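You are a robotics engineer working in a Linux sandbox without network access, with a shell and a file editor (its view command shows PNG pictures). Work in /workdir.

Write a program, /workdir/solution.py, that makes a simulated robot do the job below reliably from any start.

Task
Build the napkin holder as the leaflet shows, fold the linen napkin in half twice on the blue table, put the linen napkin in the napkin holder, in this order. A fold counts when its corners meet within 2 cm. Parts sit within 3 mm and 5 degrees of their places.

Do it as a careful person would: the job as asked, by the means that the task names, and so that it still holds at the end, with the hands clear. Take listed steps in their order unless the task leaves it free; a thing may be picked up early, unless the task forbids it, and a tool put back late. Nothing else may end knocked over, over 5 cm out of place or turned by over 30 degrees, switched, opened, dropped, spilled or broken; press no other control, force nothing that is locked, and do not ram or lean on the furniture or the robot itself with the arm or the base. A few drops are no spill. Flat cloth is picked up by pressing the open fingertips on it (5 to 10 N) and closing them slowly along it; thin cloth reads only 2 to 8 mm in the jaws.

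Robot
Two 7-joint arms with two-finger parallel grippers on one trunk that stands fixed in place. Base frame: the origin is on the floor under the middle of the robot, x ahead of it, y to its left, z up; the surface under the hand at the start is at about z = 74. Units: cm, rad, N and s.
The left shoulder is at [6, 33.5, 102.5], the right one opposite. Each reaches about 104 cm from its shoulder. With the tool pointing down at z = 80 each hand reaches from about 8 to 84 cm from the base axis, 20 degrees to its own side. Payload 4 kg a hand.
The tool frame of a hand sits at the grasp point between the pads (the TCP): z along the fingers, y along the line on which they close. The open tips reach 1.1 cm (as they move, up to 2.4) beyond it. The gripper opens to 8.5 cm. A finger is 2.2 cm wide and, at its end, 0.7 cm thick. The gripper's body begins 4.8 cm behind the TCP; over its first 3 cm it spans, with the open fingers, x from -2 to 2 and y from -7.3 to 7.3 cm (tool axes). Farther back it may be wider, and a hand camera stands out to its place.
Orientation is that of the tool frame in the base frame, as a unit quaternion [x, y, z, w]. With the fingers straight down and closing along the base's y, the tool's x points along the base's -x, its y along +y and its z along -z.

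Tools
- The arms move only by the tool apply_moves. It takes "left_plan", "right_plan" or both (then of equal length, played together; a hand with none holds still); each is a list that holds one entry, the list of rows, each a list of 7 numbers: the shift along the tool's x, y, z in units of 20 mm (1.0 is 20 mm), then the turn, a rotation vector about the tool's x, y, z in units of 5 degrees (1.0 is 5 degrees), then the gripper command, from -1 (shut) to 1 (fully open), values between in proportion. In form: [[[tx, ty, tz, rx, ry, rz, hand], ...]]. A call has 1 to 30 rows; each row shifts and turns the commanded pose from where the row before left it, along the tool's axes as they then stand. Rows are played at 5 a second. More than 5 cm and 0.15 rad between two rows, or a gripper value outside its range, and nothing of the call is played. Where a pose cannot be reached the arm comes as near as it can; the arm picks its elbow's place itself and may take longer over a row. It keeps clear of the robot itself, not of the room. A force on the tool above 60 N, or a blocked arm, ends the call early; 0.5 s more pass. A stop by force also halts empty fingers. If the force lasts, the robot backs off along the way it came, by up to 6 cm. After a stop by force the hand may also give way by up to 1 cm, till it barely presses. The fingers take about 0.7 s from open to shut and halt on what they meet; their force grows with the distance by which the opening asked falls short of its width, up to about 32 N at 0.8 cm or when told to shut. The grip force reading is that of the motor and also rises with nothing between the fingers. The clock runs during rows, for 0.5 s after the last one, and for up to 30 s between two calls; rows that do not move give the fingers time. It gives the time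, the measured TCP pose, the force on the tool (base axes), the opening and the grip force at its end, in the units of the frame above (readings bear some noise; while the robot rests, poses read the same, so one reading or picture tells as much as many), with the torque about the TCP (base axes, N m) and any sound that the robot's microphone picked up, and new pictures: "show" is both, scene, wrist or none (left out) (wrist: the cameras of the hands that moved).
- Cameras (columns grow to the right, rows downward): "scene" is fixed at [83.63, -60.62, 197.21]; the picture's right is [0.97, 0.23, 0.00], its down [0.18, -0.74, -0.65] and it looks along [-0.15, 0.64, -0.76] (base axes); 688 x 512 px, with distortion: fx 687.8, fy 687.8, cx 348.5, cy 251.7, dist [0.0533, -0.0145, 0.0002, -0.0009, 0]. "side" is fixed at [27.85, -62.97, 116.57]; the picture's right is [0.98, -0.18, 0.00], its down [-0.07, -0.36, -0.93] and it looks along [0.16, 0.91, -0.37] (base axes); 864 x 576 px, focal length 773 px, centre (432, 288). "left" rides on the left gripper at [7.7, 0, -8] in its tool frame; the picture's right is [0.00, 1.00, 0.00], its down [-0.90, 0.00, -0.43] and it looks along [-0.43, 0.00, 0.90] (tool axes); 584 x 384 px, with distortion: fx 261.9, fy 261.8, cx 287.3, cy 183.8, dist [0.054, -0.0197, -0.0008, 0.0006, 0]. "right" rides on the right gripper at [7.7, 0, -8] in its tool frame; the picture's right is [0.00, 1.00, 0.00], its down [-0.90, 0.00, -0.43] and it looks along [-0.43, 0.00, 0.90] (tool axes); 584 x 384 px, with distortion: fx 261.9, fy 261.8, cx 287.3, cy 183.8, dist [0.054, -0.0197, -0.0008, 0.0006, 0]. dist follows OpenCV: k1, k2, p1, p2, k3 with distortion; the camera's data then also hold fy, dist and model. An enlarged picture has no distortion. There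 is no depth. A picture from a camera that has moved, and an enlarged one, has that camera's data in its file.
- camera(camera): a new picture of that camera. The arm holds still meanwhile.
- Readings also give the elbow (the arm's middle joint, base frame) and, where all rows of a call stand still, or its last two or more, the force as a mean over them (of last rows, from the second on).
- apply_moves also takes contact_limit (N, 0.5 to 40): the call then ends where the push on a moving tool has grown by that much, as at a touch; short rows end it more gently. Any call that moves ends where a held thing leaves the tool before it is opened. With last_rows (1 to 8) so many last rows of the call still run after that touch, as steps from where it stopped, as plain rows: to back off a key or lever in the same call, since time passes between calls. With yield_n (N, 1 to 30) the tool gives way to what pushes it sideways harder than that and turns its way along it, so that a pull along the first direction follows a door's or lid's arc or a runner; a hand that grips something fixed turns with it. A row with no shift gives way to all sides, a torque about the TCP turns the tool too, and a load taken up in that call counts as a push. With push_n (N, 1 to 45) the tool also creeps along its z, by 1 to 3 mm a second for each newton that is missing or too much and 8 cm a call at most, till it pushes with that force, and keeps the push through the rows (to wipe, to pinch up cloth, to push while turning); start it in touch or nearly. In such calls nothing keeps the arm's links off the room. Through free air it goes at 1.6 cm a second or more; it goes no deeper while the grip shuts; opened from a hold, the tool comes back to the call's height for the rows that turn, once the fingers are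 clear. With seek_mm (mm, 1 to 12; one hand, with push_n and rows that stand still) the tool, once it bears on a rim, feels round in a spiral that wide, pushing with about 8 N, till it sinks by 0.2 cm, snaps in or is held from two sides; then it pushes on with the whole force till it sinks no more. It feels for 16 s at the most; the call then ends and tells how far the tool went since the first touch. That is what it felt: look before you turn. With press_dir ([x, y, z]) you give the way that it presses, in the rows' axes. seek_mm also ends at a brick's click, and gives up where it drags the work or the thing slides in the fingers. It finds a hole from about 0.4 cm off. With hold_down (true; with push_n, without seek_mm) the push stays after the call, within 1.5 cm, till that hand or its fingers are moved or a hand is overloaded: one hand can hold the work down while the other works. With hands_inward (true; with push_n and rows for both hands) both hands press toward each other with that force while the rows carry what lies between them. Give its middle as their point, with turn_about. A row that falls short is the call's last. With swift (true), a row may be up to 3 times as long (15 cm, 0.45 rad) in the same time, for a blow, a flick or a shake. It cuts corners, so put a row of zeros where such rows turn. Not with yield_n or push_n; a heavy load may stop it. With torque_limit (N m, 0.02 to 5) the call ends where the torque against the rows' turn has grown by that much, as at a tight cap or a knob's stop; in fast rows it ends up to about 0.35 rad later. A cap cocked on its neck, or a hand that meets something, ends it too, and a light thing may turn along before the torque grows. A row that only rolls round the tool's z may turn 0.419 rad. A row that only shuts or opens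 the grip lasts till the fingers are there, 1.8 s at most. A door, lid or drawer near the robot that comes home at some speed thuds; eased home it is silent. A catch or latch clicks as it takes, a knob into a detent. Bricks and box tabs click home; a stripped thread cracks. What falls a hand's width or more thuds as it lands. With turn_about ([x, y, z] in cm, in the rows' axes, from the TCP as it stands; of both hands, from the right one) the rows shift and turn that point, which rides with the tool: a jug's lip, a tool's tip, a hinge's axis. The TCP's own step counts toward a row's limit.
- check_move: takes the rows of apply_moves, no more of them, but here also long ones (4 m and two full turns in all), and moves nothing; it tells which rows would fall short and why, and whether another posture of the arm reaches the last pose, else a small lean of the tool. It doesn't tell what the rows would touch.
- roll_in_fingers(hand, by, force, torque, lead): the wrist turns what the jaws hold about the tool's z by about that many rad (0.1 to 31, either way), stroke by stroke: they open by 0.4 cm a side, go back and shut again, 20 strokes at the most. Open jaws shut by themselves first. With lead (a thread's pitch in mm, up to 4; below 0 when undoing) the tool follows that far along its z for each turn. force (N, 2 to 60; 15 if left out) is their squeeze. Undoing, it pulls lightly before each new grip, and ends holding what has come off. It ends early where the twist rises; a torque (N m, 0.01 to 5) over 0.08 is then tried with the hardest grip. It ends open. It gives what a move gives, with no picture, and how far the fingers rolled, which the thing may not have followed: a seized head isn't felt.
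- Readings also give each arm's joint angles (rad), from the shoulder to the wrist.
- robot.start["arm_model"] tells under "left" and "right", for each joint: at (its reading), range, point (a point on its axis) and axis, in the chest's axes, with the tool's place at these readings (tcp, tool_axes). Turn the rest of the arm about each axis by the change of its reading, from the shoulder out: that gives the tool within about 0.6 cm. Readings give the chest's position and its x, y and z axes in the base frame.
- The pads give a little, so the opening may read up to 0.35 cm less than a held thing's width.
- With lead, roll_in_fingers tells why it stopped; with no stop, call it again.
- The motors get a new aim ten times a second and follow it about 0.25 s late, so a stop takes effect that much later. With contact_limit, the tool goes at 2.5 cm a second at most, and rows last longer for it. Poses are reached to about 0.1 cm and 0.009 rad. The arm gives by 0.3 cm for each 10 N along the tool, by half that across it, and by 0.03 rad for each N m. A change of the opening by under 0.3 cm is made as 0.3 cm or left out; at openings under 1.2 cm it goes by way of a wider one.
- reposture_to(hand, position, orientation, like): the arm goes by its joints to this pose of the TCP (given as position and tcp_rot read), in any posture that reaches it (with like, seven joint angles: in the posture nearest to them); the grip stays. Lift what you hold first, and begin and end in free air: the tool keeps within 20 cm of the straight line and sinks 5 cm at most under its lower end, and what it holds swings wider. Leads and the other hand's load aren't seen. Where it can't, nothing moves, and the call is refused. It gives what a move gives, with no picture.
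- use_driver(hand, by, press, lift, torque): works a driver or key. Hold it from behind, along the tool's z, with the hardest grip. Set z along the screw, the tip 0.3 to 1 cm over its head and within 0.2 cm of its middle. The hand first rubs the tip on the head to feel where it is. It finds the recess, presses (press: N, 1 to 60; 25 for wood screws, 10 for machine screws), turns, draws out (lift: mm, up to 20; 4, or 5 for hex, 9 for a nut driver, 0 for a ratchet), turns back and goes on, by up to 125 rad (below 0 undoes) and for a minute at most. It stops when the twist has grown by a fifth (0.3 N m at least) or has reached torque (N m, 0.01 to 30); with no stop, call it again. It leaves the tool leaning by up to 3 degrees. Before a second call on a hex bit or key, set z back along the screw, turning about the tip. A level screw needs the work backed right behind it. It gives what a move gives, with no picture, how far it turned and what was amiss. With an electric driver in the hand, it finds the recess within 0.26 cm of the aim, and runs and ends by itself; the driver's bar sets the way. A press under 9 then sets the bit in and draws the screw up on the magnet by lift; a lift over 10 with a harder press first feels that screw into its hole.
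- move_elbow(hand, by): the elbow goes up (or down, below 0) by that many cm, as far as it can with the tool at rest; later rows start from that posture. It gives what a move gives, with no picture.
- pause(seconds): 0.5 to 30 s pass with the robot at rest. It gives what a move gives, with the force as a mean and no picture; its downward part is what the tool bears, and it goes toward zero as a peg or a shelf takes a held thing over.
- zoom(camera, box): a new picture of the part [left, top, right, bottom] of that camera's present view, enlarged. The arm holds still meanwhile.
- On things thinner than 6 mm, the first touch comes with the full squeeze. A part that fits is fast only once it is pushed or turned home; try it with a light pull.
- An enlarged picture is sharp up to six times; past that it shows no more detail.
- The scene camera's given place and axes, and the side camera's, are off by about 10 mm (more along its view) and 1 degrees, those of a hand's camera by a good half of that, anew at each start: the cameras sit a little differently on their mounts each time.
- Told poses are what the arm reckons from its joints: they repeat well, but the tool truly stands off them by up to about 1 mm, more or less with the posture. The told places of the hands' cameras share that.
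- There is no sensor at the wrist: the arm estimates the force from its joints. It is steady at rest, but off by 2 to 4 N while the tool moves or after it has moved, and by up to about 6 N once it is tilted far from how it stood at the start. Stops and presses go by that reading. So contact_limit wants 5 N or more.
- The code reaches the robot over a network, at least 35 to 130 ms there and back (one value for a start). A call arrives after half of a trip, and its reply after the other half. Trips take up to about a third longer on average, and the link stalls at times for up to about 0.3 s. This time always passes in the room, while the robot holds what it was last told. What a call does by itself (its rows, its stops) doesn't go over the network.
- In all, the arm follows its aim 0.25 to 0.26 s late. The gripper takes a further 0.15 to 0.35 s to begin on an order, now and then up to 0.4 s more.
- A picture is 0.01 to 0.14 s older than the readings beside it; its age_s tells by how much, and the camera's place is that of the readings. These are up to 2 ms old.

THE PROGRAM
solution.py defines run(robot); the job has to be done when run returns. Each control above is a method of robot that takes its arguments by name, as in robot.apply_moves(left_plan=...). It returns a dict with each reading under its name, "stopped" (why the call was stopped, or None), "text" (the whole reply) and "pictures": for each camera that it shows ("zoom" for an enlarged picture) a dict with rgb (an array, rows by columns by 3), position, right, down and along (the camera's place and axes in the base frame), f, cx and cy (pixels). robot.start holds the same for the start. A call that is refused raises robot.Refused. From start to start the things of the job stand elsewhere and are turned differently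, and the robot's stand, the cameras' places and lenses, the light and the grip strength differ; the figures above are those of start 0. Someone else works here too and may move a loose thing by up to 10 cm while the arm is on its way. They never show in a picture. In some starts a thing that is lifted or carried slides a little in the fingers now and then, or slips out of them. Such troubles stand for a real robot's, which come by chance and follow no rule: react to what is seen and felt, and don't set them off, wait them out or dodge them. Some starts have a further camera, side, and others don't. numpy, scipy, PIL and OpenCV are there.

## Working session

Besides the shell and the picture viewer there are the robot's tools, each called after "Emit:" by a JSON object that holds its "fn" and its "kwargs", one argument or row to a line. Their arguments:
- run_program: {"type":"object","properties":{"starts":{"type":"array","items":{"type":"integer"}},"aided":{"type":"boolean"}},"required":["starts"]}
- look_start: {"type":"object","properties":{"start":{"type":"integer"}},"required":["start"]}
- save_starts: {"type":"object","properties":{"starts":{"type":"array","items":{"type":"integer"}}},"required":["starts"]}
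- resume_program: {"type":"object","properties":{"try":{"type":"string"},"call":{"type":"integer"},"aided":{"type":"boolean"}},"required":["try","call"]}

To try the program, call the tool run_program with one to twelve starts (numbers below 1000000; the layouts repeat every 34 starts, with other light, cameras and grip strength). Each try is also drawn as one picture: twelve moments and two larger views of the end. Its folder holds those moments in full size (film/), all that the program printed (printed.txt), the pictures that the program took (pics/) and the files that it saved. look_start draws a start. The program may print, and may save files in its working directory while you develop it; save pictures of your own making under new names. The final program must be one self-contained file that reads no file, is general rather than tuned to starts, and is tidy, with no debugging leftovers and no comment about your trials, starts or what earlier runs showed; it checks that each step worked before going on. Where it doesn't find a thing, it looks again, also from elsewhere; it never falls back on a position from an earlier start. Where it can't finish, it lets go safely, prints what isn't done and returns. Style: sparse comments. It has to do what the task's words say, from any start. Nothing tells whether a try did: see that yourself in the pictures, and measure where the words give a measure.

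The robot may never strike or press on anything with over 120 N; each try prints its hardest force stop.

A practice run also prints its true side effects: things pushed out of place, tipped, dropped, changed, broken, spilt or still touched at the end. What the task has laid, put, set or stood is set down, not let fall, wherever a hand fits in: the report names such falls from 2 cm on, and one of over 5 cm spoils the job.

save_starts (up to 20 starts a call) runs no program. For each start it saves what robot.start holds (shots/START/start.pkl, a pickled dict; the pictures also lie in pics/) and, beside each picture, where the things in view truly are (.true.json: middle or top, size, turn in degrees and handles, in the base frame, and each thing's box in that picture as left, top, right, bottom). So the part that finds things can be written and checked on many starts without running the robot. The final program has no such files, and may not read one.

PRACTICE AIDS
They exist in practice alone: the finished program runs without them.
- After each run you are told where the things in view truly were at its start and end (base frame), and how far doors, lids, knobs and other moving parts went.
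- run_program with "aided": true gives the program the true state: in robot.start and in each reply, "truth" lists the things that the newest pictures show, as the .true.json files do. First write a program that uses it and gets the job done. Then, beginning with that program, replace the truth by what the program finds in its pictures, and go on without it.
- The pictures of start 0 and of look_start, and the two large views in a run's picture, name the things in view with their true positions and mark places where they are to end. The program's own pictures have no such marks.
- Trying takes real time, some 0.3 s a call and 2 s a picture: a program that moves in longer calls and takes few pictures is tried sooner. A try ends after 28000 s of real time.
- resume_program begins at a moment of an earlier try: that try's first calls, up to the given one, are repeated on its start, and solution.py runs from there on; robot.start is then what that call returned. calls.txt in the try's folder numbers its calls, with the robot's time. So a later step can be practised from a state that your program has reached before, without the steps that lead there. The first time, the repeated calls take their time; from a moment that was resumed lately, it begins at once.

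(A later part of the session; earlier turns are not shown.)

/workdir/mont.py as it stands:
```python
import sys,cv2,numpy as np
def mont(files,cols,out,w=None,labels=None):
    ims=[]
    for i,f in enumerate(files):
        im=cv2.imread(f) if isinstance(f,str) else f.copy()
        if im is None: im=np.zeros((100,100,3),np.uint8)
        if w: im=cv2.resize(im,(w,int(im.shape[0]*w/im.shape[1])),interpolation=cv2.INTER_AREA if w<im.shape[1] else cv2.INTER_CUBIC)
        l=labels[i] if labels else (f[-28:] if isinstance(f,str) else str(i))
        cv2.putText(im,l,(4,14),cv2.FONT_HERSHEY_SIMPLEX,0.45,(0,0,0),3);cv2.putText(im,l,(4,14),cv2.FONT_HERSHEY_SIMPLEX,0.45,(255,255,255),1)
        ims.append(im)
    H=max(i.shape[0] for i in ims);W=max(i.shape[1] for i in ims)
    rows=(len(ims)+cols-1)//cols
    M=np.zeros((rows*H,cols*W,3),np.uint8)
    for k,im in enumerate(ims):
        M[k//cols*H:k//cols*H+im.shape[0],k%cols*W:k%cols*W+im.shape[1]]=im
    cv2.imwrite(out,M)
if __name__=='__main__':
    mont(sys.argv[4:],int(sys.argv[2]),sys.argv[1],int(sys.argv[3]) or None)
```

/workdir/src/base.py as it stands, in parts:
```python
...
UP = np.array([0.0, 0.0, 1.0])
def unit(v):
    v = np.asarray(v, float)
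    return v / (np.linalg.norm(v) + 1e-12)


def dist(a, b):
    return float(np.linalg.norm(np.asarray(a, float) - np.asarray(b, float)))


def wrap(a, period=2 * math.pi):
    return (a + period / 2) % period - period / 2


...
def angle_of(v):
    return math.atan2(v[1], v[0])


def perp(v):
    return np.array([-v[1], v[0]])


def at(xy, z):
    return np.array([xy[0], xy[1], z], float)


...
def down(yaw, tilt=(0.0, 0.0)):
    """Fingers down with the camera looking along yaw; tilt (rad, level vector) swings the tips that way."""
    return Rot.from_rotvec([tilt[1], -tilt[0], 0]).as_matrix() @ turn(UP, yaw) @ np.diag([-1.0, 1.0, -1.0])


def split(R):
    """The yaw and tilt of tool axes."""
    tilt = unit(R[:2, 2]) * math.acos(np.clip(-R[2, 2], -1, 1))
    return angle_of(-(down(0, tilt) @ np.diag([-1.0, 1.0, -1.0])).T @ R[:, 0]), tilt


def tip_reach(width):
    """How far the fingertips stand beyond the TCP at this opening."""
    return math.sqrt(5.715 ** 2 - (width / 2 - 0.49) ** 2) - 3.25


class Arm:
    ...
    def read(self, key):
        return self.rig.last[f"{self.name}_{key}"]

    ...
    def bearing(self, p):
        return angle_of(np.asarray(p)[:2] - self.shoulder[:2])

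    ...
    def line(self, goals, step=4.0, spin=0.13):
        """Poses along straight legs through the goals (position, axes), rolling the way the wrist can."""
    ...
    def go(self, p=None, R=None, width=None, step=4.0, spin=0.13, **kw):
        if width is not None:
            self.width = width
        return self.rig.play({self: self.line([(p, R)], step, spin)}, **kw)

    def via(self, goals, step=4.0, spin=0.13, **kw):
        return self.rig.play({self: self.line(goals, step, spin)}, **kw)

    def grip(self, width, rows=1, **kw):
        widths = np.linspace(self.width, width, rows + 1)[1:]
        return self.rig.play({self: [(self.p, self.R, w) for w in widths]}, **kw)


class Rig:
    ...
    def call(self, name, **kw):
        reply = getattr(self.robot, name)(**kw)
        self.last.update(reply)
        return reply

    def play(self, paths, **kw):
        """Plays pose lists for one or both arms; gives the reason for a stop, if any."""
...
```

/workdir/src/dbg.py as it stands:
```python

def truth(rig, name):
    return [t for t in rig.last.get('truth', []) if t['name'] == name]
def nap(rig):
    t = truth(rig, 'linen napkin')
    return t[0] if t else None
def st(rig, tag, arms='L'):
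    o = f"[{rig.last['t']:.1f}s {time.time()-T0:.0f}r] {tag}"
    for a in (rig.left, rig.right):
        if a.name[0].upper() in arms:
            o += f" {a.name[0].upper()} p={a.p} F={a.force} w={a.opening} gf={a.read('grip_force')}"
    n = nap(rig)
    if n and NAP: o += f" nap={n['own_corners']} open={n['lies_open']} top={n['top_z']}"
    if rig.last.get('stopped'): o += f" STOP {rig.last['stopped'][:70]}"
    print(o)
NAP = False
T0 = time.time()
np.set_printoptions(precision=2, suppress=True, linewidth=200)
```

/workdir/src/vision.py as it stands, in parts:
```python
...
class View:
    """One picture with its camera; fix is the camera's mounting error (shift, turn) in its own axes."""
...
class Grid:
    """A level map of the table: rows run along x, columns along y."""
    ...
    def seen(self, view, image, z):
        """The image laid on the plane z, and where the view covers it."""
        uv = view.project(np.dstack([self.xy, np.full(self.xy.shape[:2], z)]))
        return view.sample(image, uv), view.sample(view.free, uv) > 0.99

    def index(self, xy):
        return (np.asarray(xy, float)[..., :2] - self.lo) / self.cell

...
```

```bash
cd /workdir; cat runs/006*/printed.txt | cut -c1-260
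```

```text
[13.5s 9r] grip L p=[56.81 28.43 78.44] F=[ 1.1 -0.7  2.8] w=1.2 gf=31.5
[19.6s 16r] hover [68.71  4.91  0.  ] z0=78.46 rot err [-1.64 -4.16 -2.15] L p=[68.64  4.98 80.56] F=[ 1.9 -0.4  0.1] w=1.2 gf=31.6
[21.1s 17r]   down 1.47 L p=[68.75  4.86 79.93] F=[ 0.  -1.1 -0.3] w=1.2 gf=31.9
[21.9s 18r]   down 1.45 L p=[68.75  4.95 79.91] F=[ 0.8  0.6 -0.1] w=1.2 gf=31.8
[22.9s 19r]   down 1.03 L p=[68.74  4.92 79.49] F=[1.6 0.4 1.5] w=1.2 gf=31.6
[23.8s 20r]   down 0.92 L p=[68.71  4.92 79.38] F=[ 3.6 -1.1  2.1] w=1.2 gf=31.7
[24.8s 21r]   down 0.88 L p=[68.72  4.92 79.34] F=[ 4.3 -1.2  4. ] w=1.2 gf=31.6
[25.9s 22r]   down 0.88 L p=[68.76  4.91 79.34] F=[ 2.7 -0.8  8.5] w=1.2 gf=32.3
[32.8s 28r]   press top=78.50 L p=[68.83  4.82 80.94] F=[-4.3  1.2 18.3] w=0.0 gf=25.0
[([68.7, 5.0, 76.7], -96.0, 0), ([47.7, 41.4, 75.8], 179.0, 0), ([65.4, 47.4, 75.8], -89.0, 0)] [56.6, 6.3, 74.9]
[41.4s 36r] grip L p=[47.75 41.45 78.44] F=[ 2.1 -0.2  0.5] w=1.2 gf=31.7
[48.1s 44r] hover [44.45  7.55  0.  ] z0=78.46 rot err [ 2.67 -2.98  2.17] L p=[44.51  7.53 80.64] F=[ 3.  -0.2  1.1] w=1.2 gf=32.2
[49.6s 46r]   down 1.56 L p=[44.46  7.6  80.02] F=[ 4.2 -1.2  3.5] w=1.2 gf=31.7
[50.6s 47r]   down 1.24 L p=[44.46  7.56 79.7 ] F=[ 5.  -1.4  2.4] w=1.2 gf=31.7
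[51.4s 48r]   down 1.06 L p=[44.47  7.58 79.52] F=[ 4.  -2.4  0.8] w=1.2 gf=31.9
[52.3s 49r]   down 0.99 L p=[44.46  7.51 79.45] F=[ 5.1 -0.5  1.8] w=1.2 gf=31.6
[53.5s 50r]   down 0.89 L p=[44.47  7.51 79.35] F=[ 5.  -0.3  5.8] w=1.2 gf=32.1
[54.5s 51r]   down 0.89 L p=[44.45  7.51 79.35] F=[ 2.6 -0.5 12.2] w=1.2 gf=31.8
[61.2s 58r]   press top=78.47 L p=[44.52  7.53 80.91] F=[0.6 0.4 1.1] w=0.0 gf=22.8 STOP stopped in row 11 (left hand): the force on the tool changed by as muc
[([68.7, 5.0, 76.7], -96.0, 0), ([44.5, 7.5, 76.7], 84.0, 0), ([65.4, 47.4, 75.8], -89.0, 0)] [56.6, 6.3, 74.9]
[69.6s 64r] grip L p=[65.42 47.34 78.42] F=[ 2.  -0.5  2.8] w=1.2 gf=32.0
[76.5s 72r] hover [57.9  18.36  0.  ] z0=78.46 rot err [-4.1  -1.78 -0.2 ] L p=[57.9  18.39 80.74] F=[ 3.1  0.5 -0.2] w=1.2 gf=31.3
[77.9s 73r]   down 1.51 L p=[57.96 18.31 79.97] F=[0.  0.2 2.9] w=1.2 gf=31.8
[79.0s 74r]   down 1.42 L p=[57.94 18.35 79.88] F=[-1.3 -1.3  4.7] w=1.2 gf=31.6
[80.0s 75r]   down 0.93 L p=[57.88 18.37 79.39] F=[0.5 0.  1.1] w=1.2 gf=32.2
[80.8s 76r]   down 0.93 L p=[57.85 18.33 79.39] F=[-0.2 -1.   1.6] w=1.2 gf=31.4
[81.8s 77r]   down 0.83 L p=[57.95 18.35 79.29] F=[ 0.  -0.1  4.1] w=1.2 gf=31.4
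[82.9s 79r]   down 0.82 L p=[57.94 18.35 79.28] F=[-0.4 -1.3  7.6] w=1.2 gf=31.7
[89.8s 85r]   press top=78.47 L p=[57.88 18.41 80.91] F=[0.2 0.4 3. ] w=0.0 gf=22.2 STOP stopped in row 12 (left hand): the force on the tool changed by as muc
[([68.7, 5.0, 76.7], -96.0, 0), ([44.5, 7.5, 76.7], 84.0, 0), ([58.0, 18.4, 76.7], 174.0, 0)] [56.6, 6.3, 74.9]
[98.9s 92r] grip L p=[38.2  51.07 79.77] F=[ 0.  -0.5  3.3] w=1.99 gf=31.7
[108.8s 103r] hover [67.39 -7.22  0.  ] z0=79.74 rot err [-10.27  -6.53  -0.66] L p=[67.19 -6.9  82.51] F=[ 1.9 -2.3  1.4] w=1.99 gf=31.5
[111.4s 105r]   down 1.68 L p=[67.28 -7.11 81.42] F=[4.3 0.8 5.2] w=1.99 gf=31.6
[112.7s 107r]   down 1.65 L p=[67.3  -7.11 81.39] F=[4.7 0.3 8. ] w=1.99 gf=31.4
[114.1s 108r]   down 1.64 L p=[67.3  -7.12 81.38] F=[ 4.5  0.9 11.5] w=1.99 gf=32.1
[116.0s 110r]   down 1.62 L p=[67.29 -7.16 81.36] F=[ 3.6  1.5 17.5] w=1.99 gf=32.8
[122.2s 115r]   press top=78.45 L p=[67.23 -7.14 80.89] F=[ 1.2 -1.   1.6] w=0.0 gf=25.5
[([67.5, -13.2, 75.1], -90.0, 107), ([47.1, 35.6, 76.4], -125.0, 0), ([53.5, 60.1, 76.4], 125.0, 0), ([42.2, 47.5, 76.4], -111.0, 0)] [56.6, 6.3, 74.9]
[131.6s 121r] grip L p=[47.09 35.62 79.74] F=[1.9 0.6 1.9] w=1.99 gf=31.9
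[137.9s 128r] hover [43.13 -4.58  0.  ] z0=79.74 rot err [-1.34  1.49 -4.97] L p=[43.11 -4.67 81.9 ] F=[ 1.9 -1.4  1.7] w=1.99 gf=31.9
[139.4s 129r]   down 1.63 L p=[43.09 -4.59 81.37] F=[ 2.8 -2.   4.1] w=1.99 gf=31.8
[140.4s 130r]   down 1.20 L p=[43.1  -4.6  80.94] F=[ 2.7 -2.5  2.7] w=1.99 gf=31.7
[141.2s 131r]   down 1.18 L p=[43.13 -4.63 80.92] F=[ 1.4 -4.1  3.2] w=1.99 gf=31.7
[142.3s 132r]   down 0.90 L p=[43.15 -4.59 80.64] F=[ 1.7 -5.3  2.6] w=1.99 gf=32.0
[143.1s 132r]   down 0.79 L p=[43.12 -4.64 80.53] F=[ 1.9 -6.   2. ] w=1.99 gf=31.7
[144.1s 133r]   down 0.63 L p=[43.15 -4.62 80.37] F=[ 1.3 -4.1  5.3] w=1.99 gf=32.0
[151.4s 138r]   press top=79.38 L p=[43.2  -4.64 81.82] F=[ 0.8 -0.2  3.7] w=0.0 gf=21.5 STOP stopped in row 13 (left hand): the force on the tool changed by as muc
[([67.5, -13.2, 75.1], -90.0, 107), ([43.2, -4.5, 77.0], -96.0, 0), ([53.5, 60.1, 76.4], 125.0, 0), ([42.2, 47.5, 76.4], -111.0, 0)] [56.6, 6.3, 74.9]
[160.7s 144r] grip L p=[53.49 60.03 79.74] F=[0.2 0.  0.3] w=1.99 gf=31.6
[167.5s 150r] hover [70.03 17.04  0.  ] z0=79.74 rot err [ 3.28  8.32 -0.66] L p=[69.98 17.07 81.9 ] F=[2.1 1.  0.9] w=1.99 gf=31.7
[169.0s 152r]   down 1.63 L p=[70.03 17.01 81.37] F=[2.5 1.2 4. ] w=1.99 gf=31.9
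[170.0s 152r]   down 1.14 L p=[70.06 17.07 80.88] F=[2.2 0.3 1.8] w=1.99 gf=31.7
[170.8s 153r]   down 1.15 L p=[70.04 17.09 80.89] F=[1.8 1.1 1.5] w=1.99 gf=32.5
[171.8s 154r]   down 1.09 L p=[70.05 17.1  80.83] F=[1.9 1.9 3.3] w=1.99 gf=32.1
[172.9s 155r]   down 0.98 L p=[70.11 17.05 80.72] F=[0.7 2.9 7.3] w=1.99 gf=31.6
[174.1s 156r]   down 0.63 L p=[70.07 17.07 80.37] F=[3.6 0.6 5.8] w=1.99 gf=31.7
[181.1s 161r]   press top=79.37 L p=[69.96 16.98 81.81] F=[-4.2  2.  14.9] w=0.0 gf=25.5
[([67.5, -13.2, 75.1], -90.0, 107), ([43.2, -4.5, 77.0], -96.0, 0), ([70.1, 17.1, 77.0], 84.0, 0), ([42.2, 47.5, 76.4], -111.0, 0)] [56.6, 6.3, 74.9]
[189.2s 166r] grip L p=[42.24 47.51 79.71] F=[2.3 0.8 2.1] w=1.99 gf=31.4
[195.0s 172r] hover [45.77 19.68  0.  ] z0=79.74 rot err [-1.34  1.49 -0.66] L p=[45.68 19.65 81.99] F=[ 4.1 -1.6  1.8] w=1.99 gf=31.4
[196.4s 173r]   down 1.47 L p=[45.78 19.67 81.21] F=[ 2.7 -0.8  1.5] w=1.99 gf=31.9
[197.2s 174r]   down 1.37 L p=[45.77 19.7  81.11] F=[ 2.4 -1.9  2.1] w=1.99 gf=31.6
[198.3s 175r]   down 1.02 L p=[45.8  19.68 80.76] F=[ 2.8 -0.6  2.2] w=1.99 gf=32.1
[199.1s 176r]   down 0.97 L p=[45.79 19.68 80.71] F=[ 2.  -0.3  3.4] w=1.99 gf=31.7
[200.1s 177r]   down 0.62 L p=[45.76 19.7  80.36] F=[ 4.6 -1.2  1.5] w=1.99 gf=32.0
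[200.9s 178r]   down 0.59 L p=[45.76 19.68 80.33] F=[ 3.8 -0.4  2.6] w=1.99 gf=31.6
[208.1s 183r]   press top=79.35 L p=[45.8  19.67 81.79] F=[ 1.7 -1.8  2.5] w=0.0 gf=25.9 STOP stopped in row 14 (left hand): the force on the tool changed by as muc
[([67.5, -13.2, 75.1], -90.0, 107), ([43.2, -4.5, 77.0], -96.0, 0), ([70.1, 17.1, 77.0], 84.0, 0), ([45.8, 19.7, 77.0], -96.0, 0)] [56.6, 6.3, 74.9]
```

```bash
cd /workdir; cat > exp.py <<'E'
NAP = True
def lean_for(arm, p, margin=70.5, least=0.0):
    d = unit(np.asarray(p)[:2] - arm.shoulder[:2])
    for a in np.arange(least, 1.5, 0.02):
        if dist(p - 31.0 * at(d * math.sin(a), -math.cos(a)), arm.shoulder) <= margin: break
    return d * a
def pinch(arm, xy, yaw, tilt=(0,0), width=3.2, force=7, rows=3):
    R = down(yaw, tilt); z = R[:,2]
    low = 1.1*math.sin(np.linalg.norm(tilt))
    p = at(xy, 74+low) - z*tip_reach(width)
    arm.via([(at(arm.p,max(arm.p[2],88)),None),(p+UP*10,R)]); arm.go(p+UP*2.5,R,width=width)
    arm.go(p-UP*0.6,R,step=0.4,contact_limit=6)
    arm.grip(0,rows=rows,push_n=force,press_dir=list(map(float,R.T@-UP))); st(arm.rig,'pinch',arm.name[0].upper())
def both(rig, goals, step=3.0, **kw):
    L,Rt=rig.left,rig.right
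    pl=[];pr=[]
    cur=[(L.p,L.R),(Rt.p,Rt.R)]
    a=L.line([g[0] for g in goals[:1]],step); b=Rt.line([g[1] for g in goals[:1]],step)
    for k in range(len(goals)):
        na=len(L.line([g[0] for g in goals[:k+1]],step))-len(L.line([g[0] for g in goals[:k]],step)) 
        nb=len(Rt.line([g[1] for g in goals[:k+1]],step))-len(Rt.line([g[1] for g in goals[:k]],step))
        n=max(na,nb)
        for arm,j,out in ((L,0,pl),(Rt,1,pr)):
            full=arm.line([g[j] for g in goals[:k+1]],0.2,0.005); prev=len(arm.line([g[j] for g in goals[:k]],0.2,0.005))
            seg=full[prev:]
            out+=[seg[max(0,round(len(seg)*(i+1)/n)-1)] for i in range(n)]
    return rig.play({L:pl,Rt:pr},**kw)
def tipgoal(arm, tip, yaw, least=0.0):
    tip=np.array(tip,float); t=lean_for(arm,tip+UP*2,least=least); R=down(yaw,t)
    return tip-R[:,2]*2.4, R
def look(rig, arm):
    r=rig.call('camera',camera=arm.name); return View(r['pictures'][arm.name],None,arm.opening)
def cloth_contour(v):
    G=Grid((25,20),(85,105),0.15)
    im=v.rgb.astype(np.float32); y=(im[...,1]-im[...,2])/(im[...,1]+im[...,2]+10)
    m,ok=G.seen(v,y,74.3); m=(m>0.42)&ok
    cs,_=cv2.findContours(m.astype(np.uint8),cv2.RETR_EXTERNAL,cv2.CHAIN_APPROX_NONE)
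    c=max(cs,key=cv2.contourArea)[:,0,::-1]*G.cell+G.lo
    return c
def corners(rig): return np.array(nap(rig)['own_corners'])
def run(robot):
    rig = Rig(robot); L = rig.left; Rt = rig.right
    L.go([48,70,100],down(-0.2)); v=look(rig,L); c=cloth_contour(v); A=corners(rig)[3][:2]
    i=np.argmin(np.linalg.norm(c-A,axis=1)); c=np.roll(c,-i,0)
    j=np.argmax(np.linalg.norm(c-A,axis=1)>7.5); j2=len(c)-1-np.argmax(np.linalg.norm(c[::-1]-A,axis=1)>7.5)
    if c[j2][1]>c[j][1]: j,j2=j2,j
    e=unit(c[j]-A); n=perp(e)*np.sign(perp(e)@(c[j2]-A)); g=c[j]+n*1.3
    yaw=min([angle_of(n),angle_of(-n)],key=lambda y:abs(wrap(y-L.bearing(g)+1.6)))
    pinch(L,g,yaw)
    L.via([(at(g,95),None),([48,62,117],None),([45,34,118],down(-1.57))],step=3); rig.call('pause',seconds=1); rig.call('camera',camera='side'); st(rig,'hang')
    L.via([([45,34,114],None),([46,48,103],None),([46,70,85],None)],step=2.5,show='scene'); st(rig,'laid')
    C=corners(rig)[1]
    t=lean_for(Rt,at(C,86)); yaw=angle_of(t)-math.pi
    pinch(Rt,C[:2]+unit(L.p[:2]-C[:2])*2.0,yaw,t); rig.call('camera',camera='right')
    G=lambda x,z,w:(tipgoal(L,[x,37+w,z],-1.2),tipgoal(Rt,[x,37,z],yaw,0.4))
    both(rig,[G(48,88,33),G(60,104,37.5)],show='scene'); st(rig,'diag','LR'); rig.call('camera',camera='side')
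    both(rig,[G(62,98,37.5),G(52,86,37.5),G(39,76,37.5)],step=2.5,show='scene'); st(rig,'tri','LR')
    L.grip(3); L.go(L.p+UP*6); L.go([47,58,102],down(-0.3),width=8.5,show='wrist'); st(rig,'tri2')
E
cat src/base.py src/vision.py src/dbg.py exp.py > solution.py
```

```text
(no output)
```

Emit:
{"fn": "resume_program", "kwargs": {
  "try": "006_start0",
  "call": 133,
  "aided": true
}}

```text
start 0: the program ran to its end; ended at 272 s after 21 calls; force stops 0; side effects: linen napkin is still touched; picture: runs/007_start0/film.png
truly, at the start (base frame, cm): napkin holder middle [56.6, 6.3, 74.9], turned -6.0 degrees; corner post middle [38.2, 51.1, 76.4], turned 84.0 degrees; corner post middle [47.1, 35.6, 76.4], turned -125.0 degrees; corner post middle [53.5, 60.1, 76.4], turned 125.0 degrees; corner post middle [42.2, 47.5, 76.4], turned -111.0 degrees; side slat middle [56.8, 28.4, 75.8], turned -163.0 degrees; side slat middle [47.7, 41.4, 75.8], turned 179.0 degrees; side slat middle [65.4, 47.4, 75.8], turned -89.0 degrees; linen napkin middle [57.0, 71.2, 76.2], its own corners [[57.9, 68.5, 74.6], [64.5, 63.5, 74.9], [65.4, 71.6, 77.6], [42.3, 77.5, 74.2]], 24% lying open; blue table top [68.5, 49.0, 74.0], turned 180.0 degrees; napkin holder top [56.6, 6.3, 75.8], turned -6.0 degrees
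truly, at the end (base frame, cm): napkin holder middle [56.6, 6.3, 74.9], turned -6.0 degrees; corner post middle [67.5, -13.2, 75.1], turned -90.0 degrees; corner post middle [43.2, -4.5, 77.0], turned -96.0 degrees; corner post middle [70.1, 17.1, 77.0], turned 84.0 degrees; corner post middle [45.8, 19.7, 77.0], turned -96.0 degrees; side slat middle [68.8, 5.0, 76.7], turned -96.0 degrees; side slat middle [44.5, 7.5, 76.7], turned 84.0 degrees; side slat middle [57.9, 18.4, 76.7], turned 174.0 degrees; linen napkin middle [51.8, 42.9, 75.2], its own corners [[45.8, 48.5, 74.5], [50.4, 27.2, 74.2], [37.3, 34.8, 74.1], [57.3, 52.0, 74.8]], 31% lying open; blue table top [68.5, 49.0, 74.0], turned 180.0 degrees; napkin holder top [56.6, 6.3, 75.8], turned -6.0 degrees; leaflet middle [82.6, 46.7, 87.3], turned -85.0 degrees
[229.0s 184r] pinch L p=[50.04 77.57 76.57] F=[ 0.7 -2.5  7.4] w=0.23 gf=6.8 nap=[[57.9, 68.5, 74.6], [64.5, 63.5, 75.1], [65.3, 71.5, 77.9], [43.9, 77.2, 74.5]] open=0.22 top=79.7
[237.2s 204r] hang L p=[ 45.29  34.23 117.79] F=[2.6 0.  0.8] w=0.21 gf=4.6 nap=[[47.8, 39.3, 89.5], [42.6, 34.1, 75.5], [42.8, 32.4, 84.7], [41.9, 32.2, 109.3]] open=0.11 top=116.0
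[243.2s 218r] laid L p=[46.17 69.79 84.95] F=[4.3 0.2 0.2] w=0.17 gf=4.5 nap=[[45.7, 53.7, 74.1], [41.3, 40.1, 74.0], [38.4, 39.9, 74.1], [41.9, 67.6, 77.3]] open=0.26 top=83.2
[259.0s 249r] pinch R p=[41.2  41.52 76.79] F=[-1.1  3.2  6.7] w=0.36 gf=6.3 nap=[[45.6, 53.7, 74.1], [41.5, 40.3, 74.0], [38.6, 39.8, 74.1], [42.0, 67.5, 77.3]] open=0.24 top=83.2
[261.9s 259r] diag L p=[53.03 71.82 97.27] F=[ 2.7 -0.7  2.3] w=0.04 gf=0.1 R p=[52.48 35.86 95.95] F=[-2.   1.6 -1.9] w=0.21 gf=31.6 nap=[[46.8, 50.2, 74.3], [43.1, 31.9, 74.1], [52.0, 35.2, 91.5], [50.5, 58.7, 76.4]] open=0.26 top=95.3 STOP stopped in row 10 (left hand): the held thing left the tool; the comma
[267.1s 272r] tri L p=[39.08 74.64 78.33] F=[ 2.5 -0.2  2.5] w=0.04 gf=0.1 R p=[38.61 36.12 78.2 ] F=[ 0.3 -0.1 -0.9] w=0.21 gf=31.7 nap=[[45.8, 48.5, 74.5], [50.4, 27.2, 74.2], [37.3, 34.8, 74.1], [57.3, 52.0, 74.8]] open=0.31 top=78.4
[271.9s 281r] tri2 L p=[ 47.    57.91 101.87] F=[ 2.8 -0.7  0.1] w=8.48 gf=0.0 nap=[[45.8, 48.5, 74.5], [50.4, 27.2, 74.2], [37.3, 34.8, 74.1], [57.3, 52.0, 74.8]] open=0.31 top=78.4
```

```bash
cd /workdir; ls runs; P=$(ls -d runs/007*)/pics; python3 mont.py v/a.jpg 3 560 $(ls $P/*.png | tail -9)
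```

```text
003_start0
004_start0
005_start0
006_start0
007_start0
```

View /workdir/v/a.jpg

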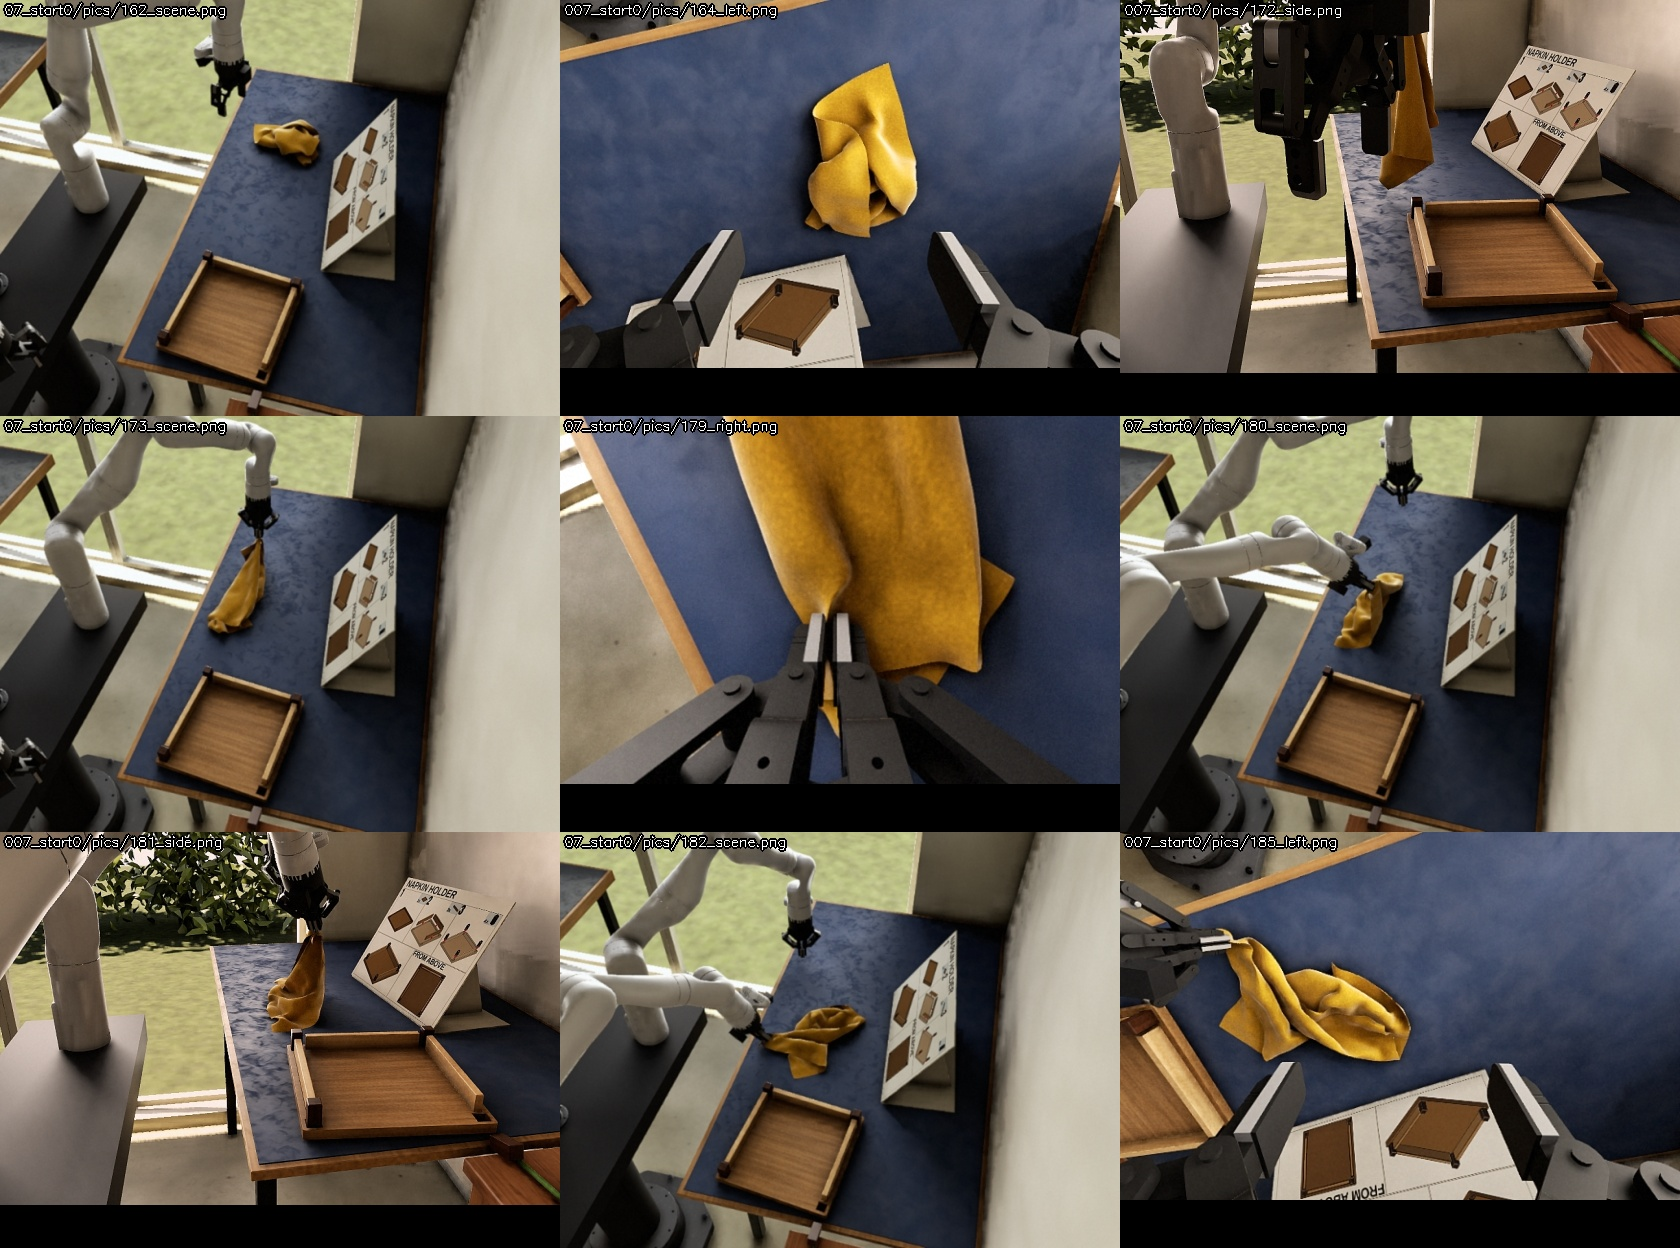

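```bash
cd /workdir; sed -n '132,144p' runs/007_start0/calls.txt | tr '\n' ';'; python3 - <<'E'
s=open('exp.py').read()
open('explib.py','w').write(s[:s.index('def run(robot)')])
E
cat > exp.py <<'E'
def run(robot):
    rig = Rig(robot); L = rig.left; Rt = rig.right; L.width=0
    st(rig,'begin')
    for slope,yaw,step in ((0.5,-1.57,2.5),(0.5,-3.1,2.5),(0.35,-4.5,4),(0.7,-0.8,4)):
        L.via([([48,50,119],None),([48,30,119],down(yaw))],step=3); rig.call('pause',seconds=1.5)
        C=corners(rig)[1]; h=C[2]-74; st(rig,f'hang {dist(C,L.p-UP*2.4):.1f}')
        z=119-h+0.5
        L.via([([48,30,z],None),([48,30+10/slope,z-10],None),([48,30+10/slope+22,z-27],None)],step=step,show='scene')
        C=corners(rig)[1]; st(rig,f'laid {dist(C,L.p-UP*2.4):.1f}')
E
cat src/base.py src/vision.py src/dbg.py explib.py exp.py > solution.py
```

```text
132 208.9 s apply_moves;133 211.8 s apply_moves;134 214.4 s apply_moves;135 214.5 s camera;136 217.5 s apply_moves;137 219.8 s apply_moves;138 222.3 s apply_moves;139 229.0 s apply_moves;140 235.6 s apply_moves;141 237.2 s pause;142 237.4 s camera;143 243.2 s apply_moves;144 248.1 s apply_moves;
```

Emit:
{"fn": "resume_program", "kwargs": {
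  "try": "007_start0",
  "call": 141,
  "aided": true
}}

```text
start 0: the program ran to its end; ended at 290 s after 13 calls; force stops 0; side effects: linen napkin is still touched; picture: runs/008_start0/film.png
truly, at the start (base frame, cm): napkin holder middle [56.6, 6.3, 74.9], turned -6.0 degrees; corner post middle [38.2, 51.1, 76.4], turned 84.0 degrees; corner post middle [47.1, 35.6, 76.4], turned -125.0 degrees; corner post middle [53.5, 60.1, 76.4], turned 125.0 degrees; corner post middle [42.2, 47.5, 76.4], turned -111.0 degrees; side slat middle [56.8, 28.4, 75.8], turned -163.0 degrees; side slat middle [47.7, 41.4, 75.8], turned 179.0 degrees; side slat middle [65.4, 47.4, 75.8], turned -89.0 degrees; linen napkin middle [57.0, 71.2, 76.2], its own corners [[57.9, 68.5, 74.6], [64.5, 63.5, 74.9], [65.4, 71.6, 77.6], [42.3, 77.5, 74.2]], 24% lying open; blue table top [68.5, 49.0, 74.0], turned 180.0 degrees; napkin holder top [56.6, 6.3, 75.8], turned -6.0 degrees
truly, at the end (base frame, cm): napkin holder middle [56.6, 6.3, 74.9], turned -6.0 degrees; corner post middle [67.5, -13.2, 75.1], turned -90.0 degrees; corner post middle [43.2, -4.5, 77.0], turned -96.0 degrees; corner post middle [70.1, 17.1, 77.0], turned 84.0 degrees; corner post middle [45.8, 19.7, 77.0], turned -96.0 degrees; side slat middle [68.8, 5.0, 76.7], turned -96.0 degrees; side slat middle [44.5, 7.5, 76.7], turned 84.0 degrees; side slat middle [57.9, 18.4, 76.7], turned 174.0 degrees; linen napkin middle [51.5, 53.0, 77.4], its own corners [[47.6, 51.3, 75.6], [54.9, 33.0, 74.1], [52.1, 42.7, 74.2], [46.8, 61.4, 82.3]], 29% lying open; blue table top [68.5, 49.0, 74.0], turned 180.0 degrees; napkin holder top [56.6, 6.3, 75.8], turned -6.0 degrees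; leaflet middle [82.6, 46.7, 87.3], turned -85.0 degrees
[237.2s 45r] begin L p=[ 45.32  34.23 117.77] F=[2.6 0.  0.8] w=0.21 gf=4.5 nap=[[47.9, 39.1, 89.4], [42.5, 33.9, 75.5], [42.7, 32.3, 84.7], [41.9, 32.2, 109.3]] open=0.11 top=116.0
[242.6s 56r] hang 39.9 L p=[ 47.92  29.93 118.98] F=[2.4 1.2 2.9] w=0.21 gf=4.8 nap=[[51.0, 34.7, 90.6], [44.5, 30.2, 76.8], [45.0, 28.4, 86.0], [44.5, 28.0, 110.5]] open=0.11 top=117.2
[248.4s 71r] laid 36.9 L p=[48.16 71.99 89.96] F=[ 2.6 -0.2  1.2] w=0.17 gf=4.8 nap=[[45.7, 58.6, 74.4], [41.3, 38.1, 74.7], [41.8, 44.6, 75.7], [44.5, 69.7, 81.7]] open=0.27 top=88.2
[256.1s 89r] hang 40.1 L p=[ 47.89  30.02 118.8 ] F=[ 1.9 -0.3  0.1] w=0.17 gf=4.6 nap=[[52.0, 25.7, 90.5], [46.9, 33.0, 76.4], [45.5, 32.3, 85.6], [45.8, 33.8, 110.4]] open=0.11 top=117.1
[261.3s 102r] laid 38.3 L p=[47.93 72.05 90.07] F=[ 0.2 -1.8  1.2] w=0.17 gf=4.8 nap=[[51.0, 56.3, 74.1], [45.1, 36.3, 74.2], [46.6, 50.9, 74.1], [44.8, 74.0, 80.9]] open=0.43 top=88.4
[269.7s 122r] hang 40.9 L p=[ 48.01  30.01 118.94] F=[ 3.2 -0.8 -0.9] w=0.17 gf=4.2 nap=[[48.0, 31.2, 90.7], [42.8, 33.7, 76.1], [45.7, 32.7, 85.7], [50.8, 33.2, 110.2]] open=0.13 top=117.3
[274.3s 134r] laid 31.3 L p=[48.12 80.53 90.56] F=[ 1.2  0.2 -0.3] w=0.17 gf=4.4 nap=[[45.5, 64.6, 74.2], [37.7, 54.6, 74.1], [44.3, 59.4, 75.2], [50.9, 83.1, 81.8]] open=0.29 top=88.9
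[286.2s 161r] hang 41.0 L p=[ 48.    30.   118.96] F=[0.8 1.  3. ] w=0.17 gf=4.1 nap=[[48.7, 29.0, 90.7], [54.2, 31.3, 76.1], [52.1, 28.8, 85.7], [47.6, 25.8, 110.1]] open=0.13 top=117.3
[289.6s 171r] laid 36.8 L p=[47.95 66.38 90.41] F=[ 1.9 -0.8 -0.2] w=0.17 gf=4.3 nap=[[47.6, 51.4, 75.6], [54.9, 33.0, 74.1], [52.1, 42.7, 74.2], [46.7, 61.3, 82.4]] open=0.29 top=88.8
```

```bash
cd /workdir; P=$(ls -d runs/008*)/pics; python3 - <<E
import cv2,glob
from mont import mont
mont([cv2.imread(f)[60:340,180:460] for f in sorted(glob.glob('$P/*scene.png'))[-4:]],4,'v/a.jpg',420)
E
```

```text
(no output)
```

View /workdir/v/a.jpg

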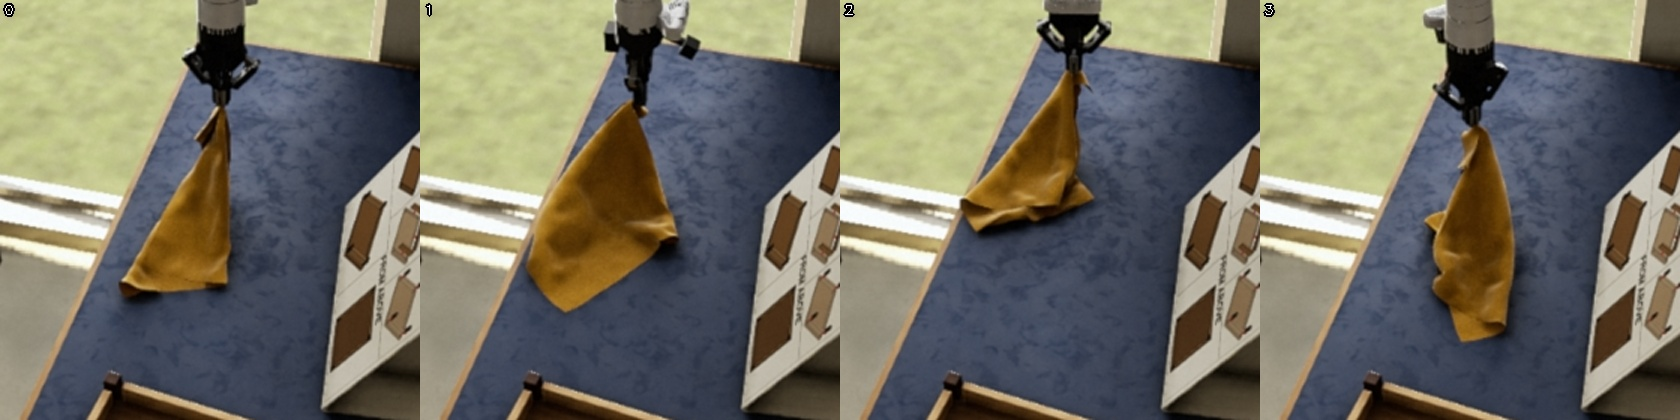

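```bash
cd /workdir; cat > exp.py <<'E'
def run(robot):
    rig = Rig(robot); L = rig.left; Rt = rig.right; L.width=0
    L.via([([45,46,129],down(-1.57))],step=3); 
    d=unit(np.array([45,46])-Rt.shoulder[:2]); yaw=angle_of(d)-math.pi; R=down(yaw,d*1.35)
    Rt.via([([32,10,100],down(yaw,d*0.6)),(np.array([45,46,90])-R[:,2]*22,R)],show='wrist'); print(Rt.q)
    C=corners(rig)[1]; st(rig,'hang','LR')
    g=C+UP*2.0
    Rt.go(g-R[:,2]*10,R,show='wrist'); C=corners(rig)[1]; g=C+UP*2.0
    Rt.go(g-R[:,2]*0.8,R,step=2,show='wrist'); Rt.grip(0,show='wrist'); st(rig,'air','LR')
    W=dist(L.p+L.R[:,2]*2.4, g+UP*1.1); print('W',W)
    G=lambda x,z,w:(tipgoal(L,[x,37+w,z],-1.57),tipgoal(Rt,[x,37,z],yaw,0.4))
    both(rig,[(tipgoal(L,[48,58,117],-1.57),tipgoal(Rt,[48,37,98],yaw,0.9)),G(58,103,W)],show='scene'); rig.call('pause',seconds=1); st(rig,'diag','LR'); rig.call('camera',camera='side')
    both(rig,[G(62,101,W),G(52,91,W),G(39,76,W)],step=2,show='scene'); st(rig,'tri','LR')
    L.grip(3); L.go(L.p+UP*6); L.go([47,58,102],down(-0.3),width=8.5,show='wrist'); st(rig,'tri2')
E
cat src/base.py src/vision.py src/dbg.py explib.py exp.py > solution.py
cat > last.py <<'E'
import sys,glob,os,cv2
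from mont import mont
# last.py run-prefix n cols width [filter]
d=sorted(glob.glob('runs/%s*'%sys.argv[1]))[-1]
f=sorted(glob.glob(d+'/pics/*%s*.png'%(sys.argv[5] if len(sys.argv)>5 else '')),key=lambda s:int(os.path.basename(s).split('_')[0]))[-int(sys.argv[2]):]
mont(f,int(sys.argv[3]),'v/a.jpg',int(sys.argv[4]),[os.path.basename(x) for x in f])
E
```

```text
(no output)
```

Emit:
{"fn": "resume_program", "kwargs": {
  "try": "007_start0",
  "call": 141,
  "aided": true
}}

```text
start 0: the program ran to its end; ended at 268 s after 12 calls; force stops 0; side effects: linen napkin is still touched; picture: runs/009_start0/film.png
truly, at the start (base frame, cm): napkin holder middle [56.6, 6.3, 74.9], turned -6.0 degrees; corner post middle [38.2, 51.1, 76.4], turned 84.0 degrees; corner post middle [47.1, 35.6, 76.4], turned -125.0 degrees; corner post middle [53.5, 60.1, 76.4], turned 125.0 degrees; corner post middle [42.2, 47.5, 76.4], turned -111.0 degrees; side slat middle [56.8, 28.4, 75.8], turned -163.0 degrees; side slat middle [47.7, 41.4, 75.8], turned 179.0 degrees; side slat middle [65.4, 47.4, 75.8], turned -89.0 degrees; linen napkin middle [57.0, 71.2, 76.2], its own corners [[57.9, 68.5, 74.6], [64.5, 63.5, 74.9], [65.4, 71.6, 77.6], [42.3, 77.5, 74.2]], 24% lying open; blue table top [68.5, 49.0, 74.0], turned 180.0 degrees; napkin holder top [56.6, 6.3, 75.8], turned -6.0 degrees
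truly, at the end (base frame, cm): napkin holder middle [56.6, 6.3, 74.9], turned -6.0 degrees; corner post middle [67.5, -13.2, 75.1], turned -90.0 degrees; corner post middle [43.2, -4.5, 77.0], turned -96.0 degrees; corner post middle [70.1, 17.1, 77.0], turned 84.0 degrees; corner post middle [45.8, 19.7, 77.0], turned -96.0 degrees; side slat middle [68.8, 5.0, 76.7], turned -96.0 degrees; side slat middle [44.5, 7.5, 76.7], turned 84.0 degrees; side slat middle [57.9, 18.4, 76.7], turned 174.0 degrees; linen napkin middle [43.0, 55.4, 75.1], its own corners [[56.2, 58.4, 74.3], [37.7, 34.4, 77.8], [51.1, 43.5, 74.1], [40.0, 72.1, 74.0]], 38% lying open; blue table top [68.5, 49.0, 74.0], turned 180.0 degrees; napkin holder top [56.6, 6.3, 75.8], turned -6.0 degrees; leaflet middle [82.6, 46.7, 87.3], turned -85.0 degrees
[ 0.89  0.81 -0.3   2.13 -0.04 -1.14  0.23]
[245.8s 19r] hang L p=[ 45.03  43.43 126.32] F=[ 3.3 -1.2  0.4] w=0.21 gf=4.6 R p=[35.48 26.73 94.93] F=[-0.5  1.5 -0.7] w=8.53 gf=0.0 nap=[[47.8, 48.2, 98.0], [41.9, 43.6, 84.1], [42.3, 41.9, 93.3], [41.7, 41.5, 117.8]] open=0.1 top=124.5
[251.5s 33r] air L p=[ 45.04  43.43 126.32] F=[ 3.8 -1.4 -0.8] w=0.21 gf=4.4 R p=[41.56 42.85 86.3 ] F=[-2.5  3.8 -0.6] w=0.17 gf=31.9 nap=[[47.6, 48.6, 98.1], [41.1, 42.3, 84.5], [41.3, 42.1, 93.4], [41.7, 41.5, 117.8]] open=0.1 top=124.5
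W 36.855599085551646
[257.4s 54r] diag L p=[ 57.71  73.58 105.37] F=[ 2.1 -0.4  2.1] w=0.21 gf=5.2 R p=[ 56.96  35.71 104.71] F=[-0.3  0.2 -2.3] w=0.17 gf=31.8 nap=[[57.0, 58.3, 82.4], [56.2, 34.4, 103.6], [59.2, 42.5, 94.1], [55.8, 71.6, 96.5]] open=0.19 top=107.2
[262.2s 70r] tri L p=[38.98 73.84 78.34] F=[ 2.1 -0.2  3. ] w=0.17 gf=5.1 R p=[38.59 36.   78.2 ] F=[ 0.6  0.1 -1.2] w=0.17 gf=31.8 nap=[[56.2, 58.4, 74.3], [37.7, 34.4, 77.7], [51.1, 43.5, 74.1], [40.0, 72.2, 74.1]] open=0.38 top=80.2
[268.0s 84r] tri2 L p=[ 46.97  57.97 101.97] F=[-0.1 -0.6  1. ] w=8.53 gf=0.1 nap=[[56.2, 58.4, 74.3], [37.7, 34.4, 77.8], [51.1, 43.5, 74.1], [40.0, 72.1, 74.0]] open=0.38 top=80.3
```

```bash
cd /workdir; python3 last.py 009 8 4 460
```

```text
(no output)
```

View /workdir/v/a.jpg

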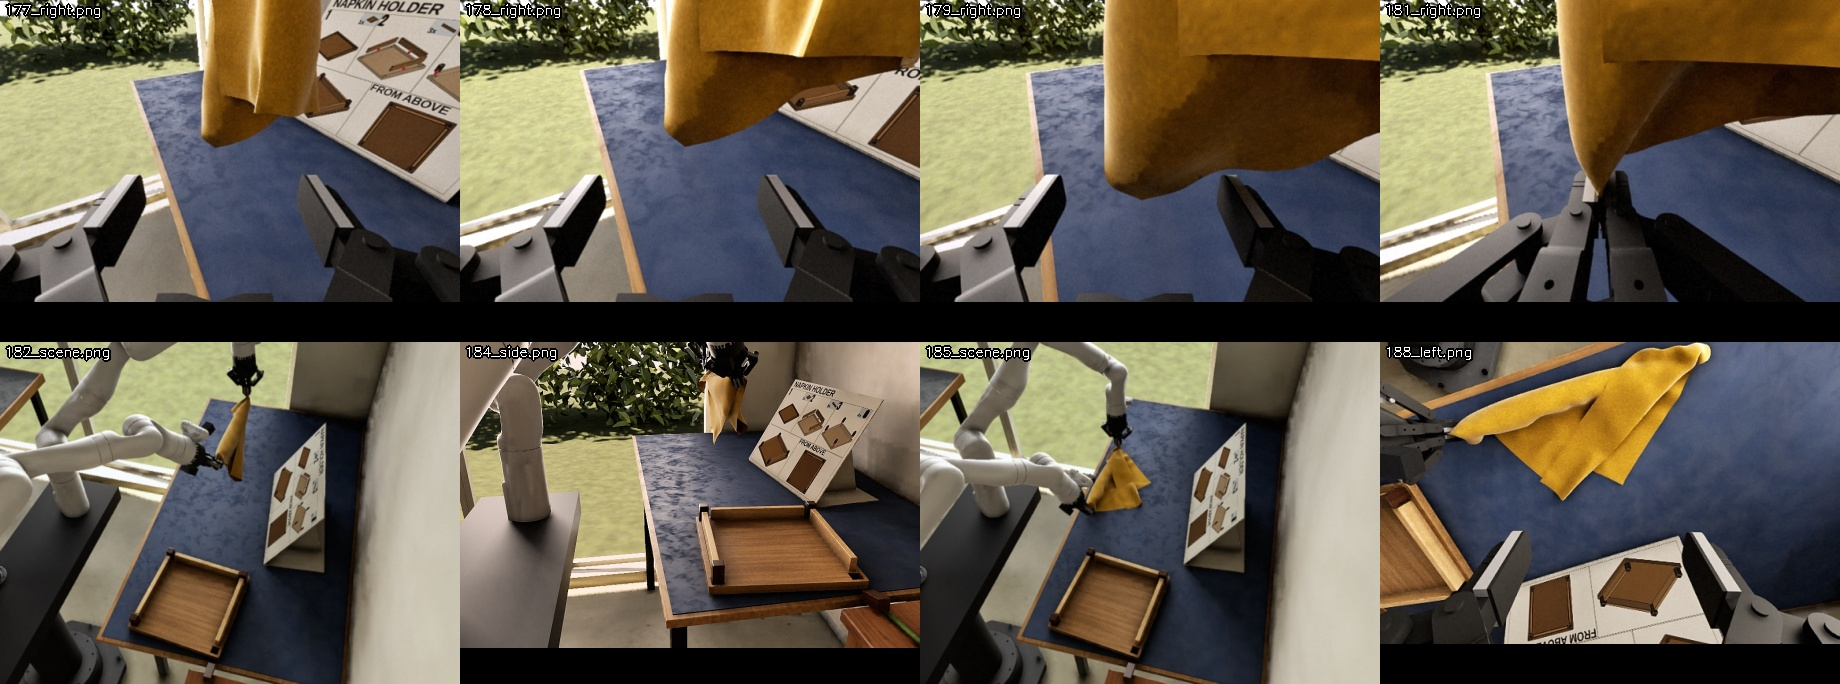

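```bash
cd /workdir; tail -1 runs/009_start0/calls.txt; cat > exp.py <<'E'
def run(robot):
    rig = Rig(robot); L = rig.left; Rt = rig.right; Rt.width=0
    yaw=split(Rt.R)[0]
    D=corners(rig)[0][:2]; n=unit(np.array([-1,0.15])); g=D+n*2.0
    pinch(L,g,angle_of(n)); 
    W=28.0
    G=lambda x,z,w:(tipgoal(L,[x,37+w,z],-2.3),tipgoal(Rt,[x,37,z],yaw,0.4))
    both(rig,[(tipgoal(L,at(g,84),-3),tipgoal(Rt,[42,37,84],yaw,0.4)),G(52,100,W-2),G(58,110,W)],show='scene'); rig.call('pause',seconds=1); st(rig,'hem','LR'); rig.call('camera',camera='side')
    both(rig,[G(69,108,W),G(66,103,W),G(52,89,W),G(38,75,W)],step=2,show='scene'); st(rig,'flat','LR')
    L.grip(3); Rt.grip(3); L.go(L.p+UP*6); Rt.go(Rt.p-Rt.R[:,2]*8+UP*2); Rt.go([35,0,100],down(-1)); L.go([42,52,105],down(-0.2),width=8.5,show='both'); st(rig,'flat2')
E
cat src/base.py src/vision.py src/dbg.py explib.py exp.py > solution.py
```

```text
153 268.0 s apply_moves
```

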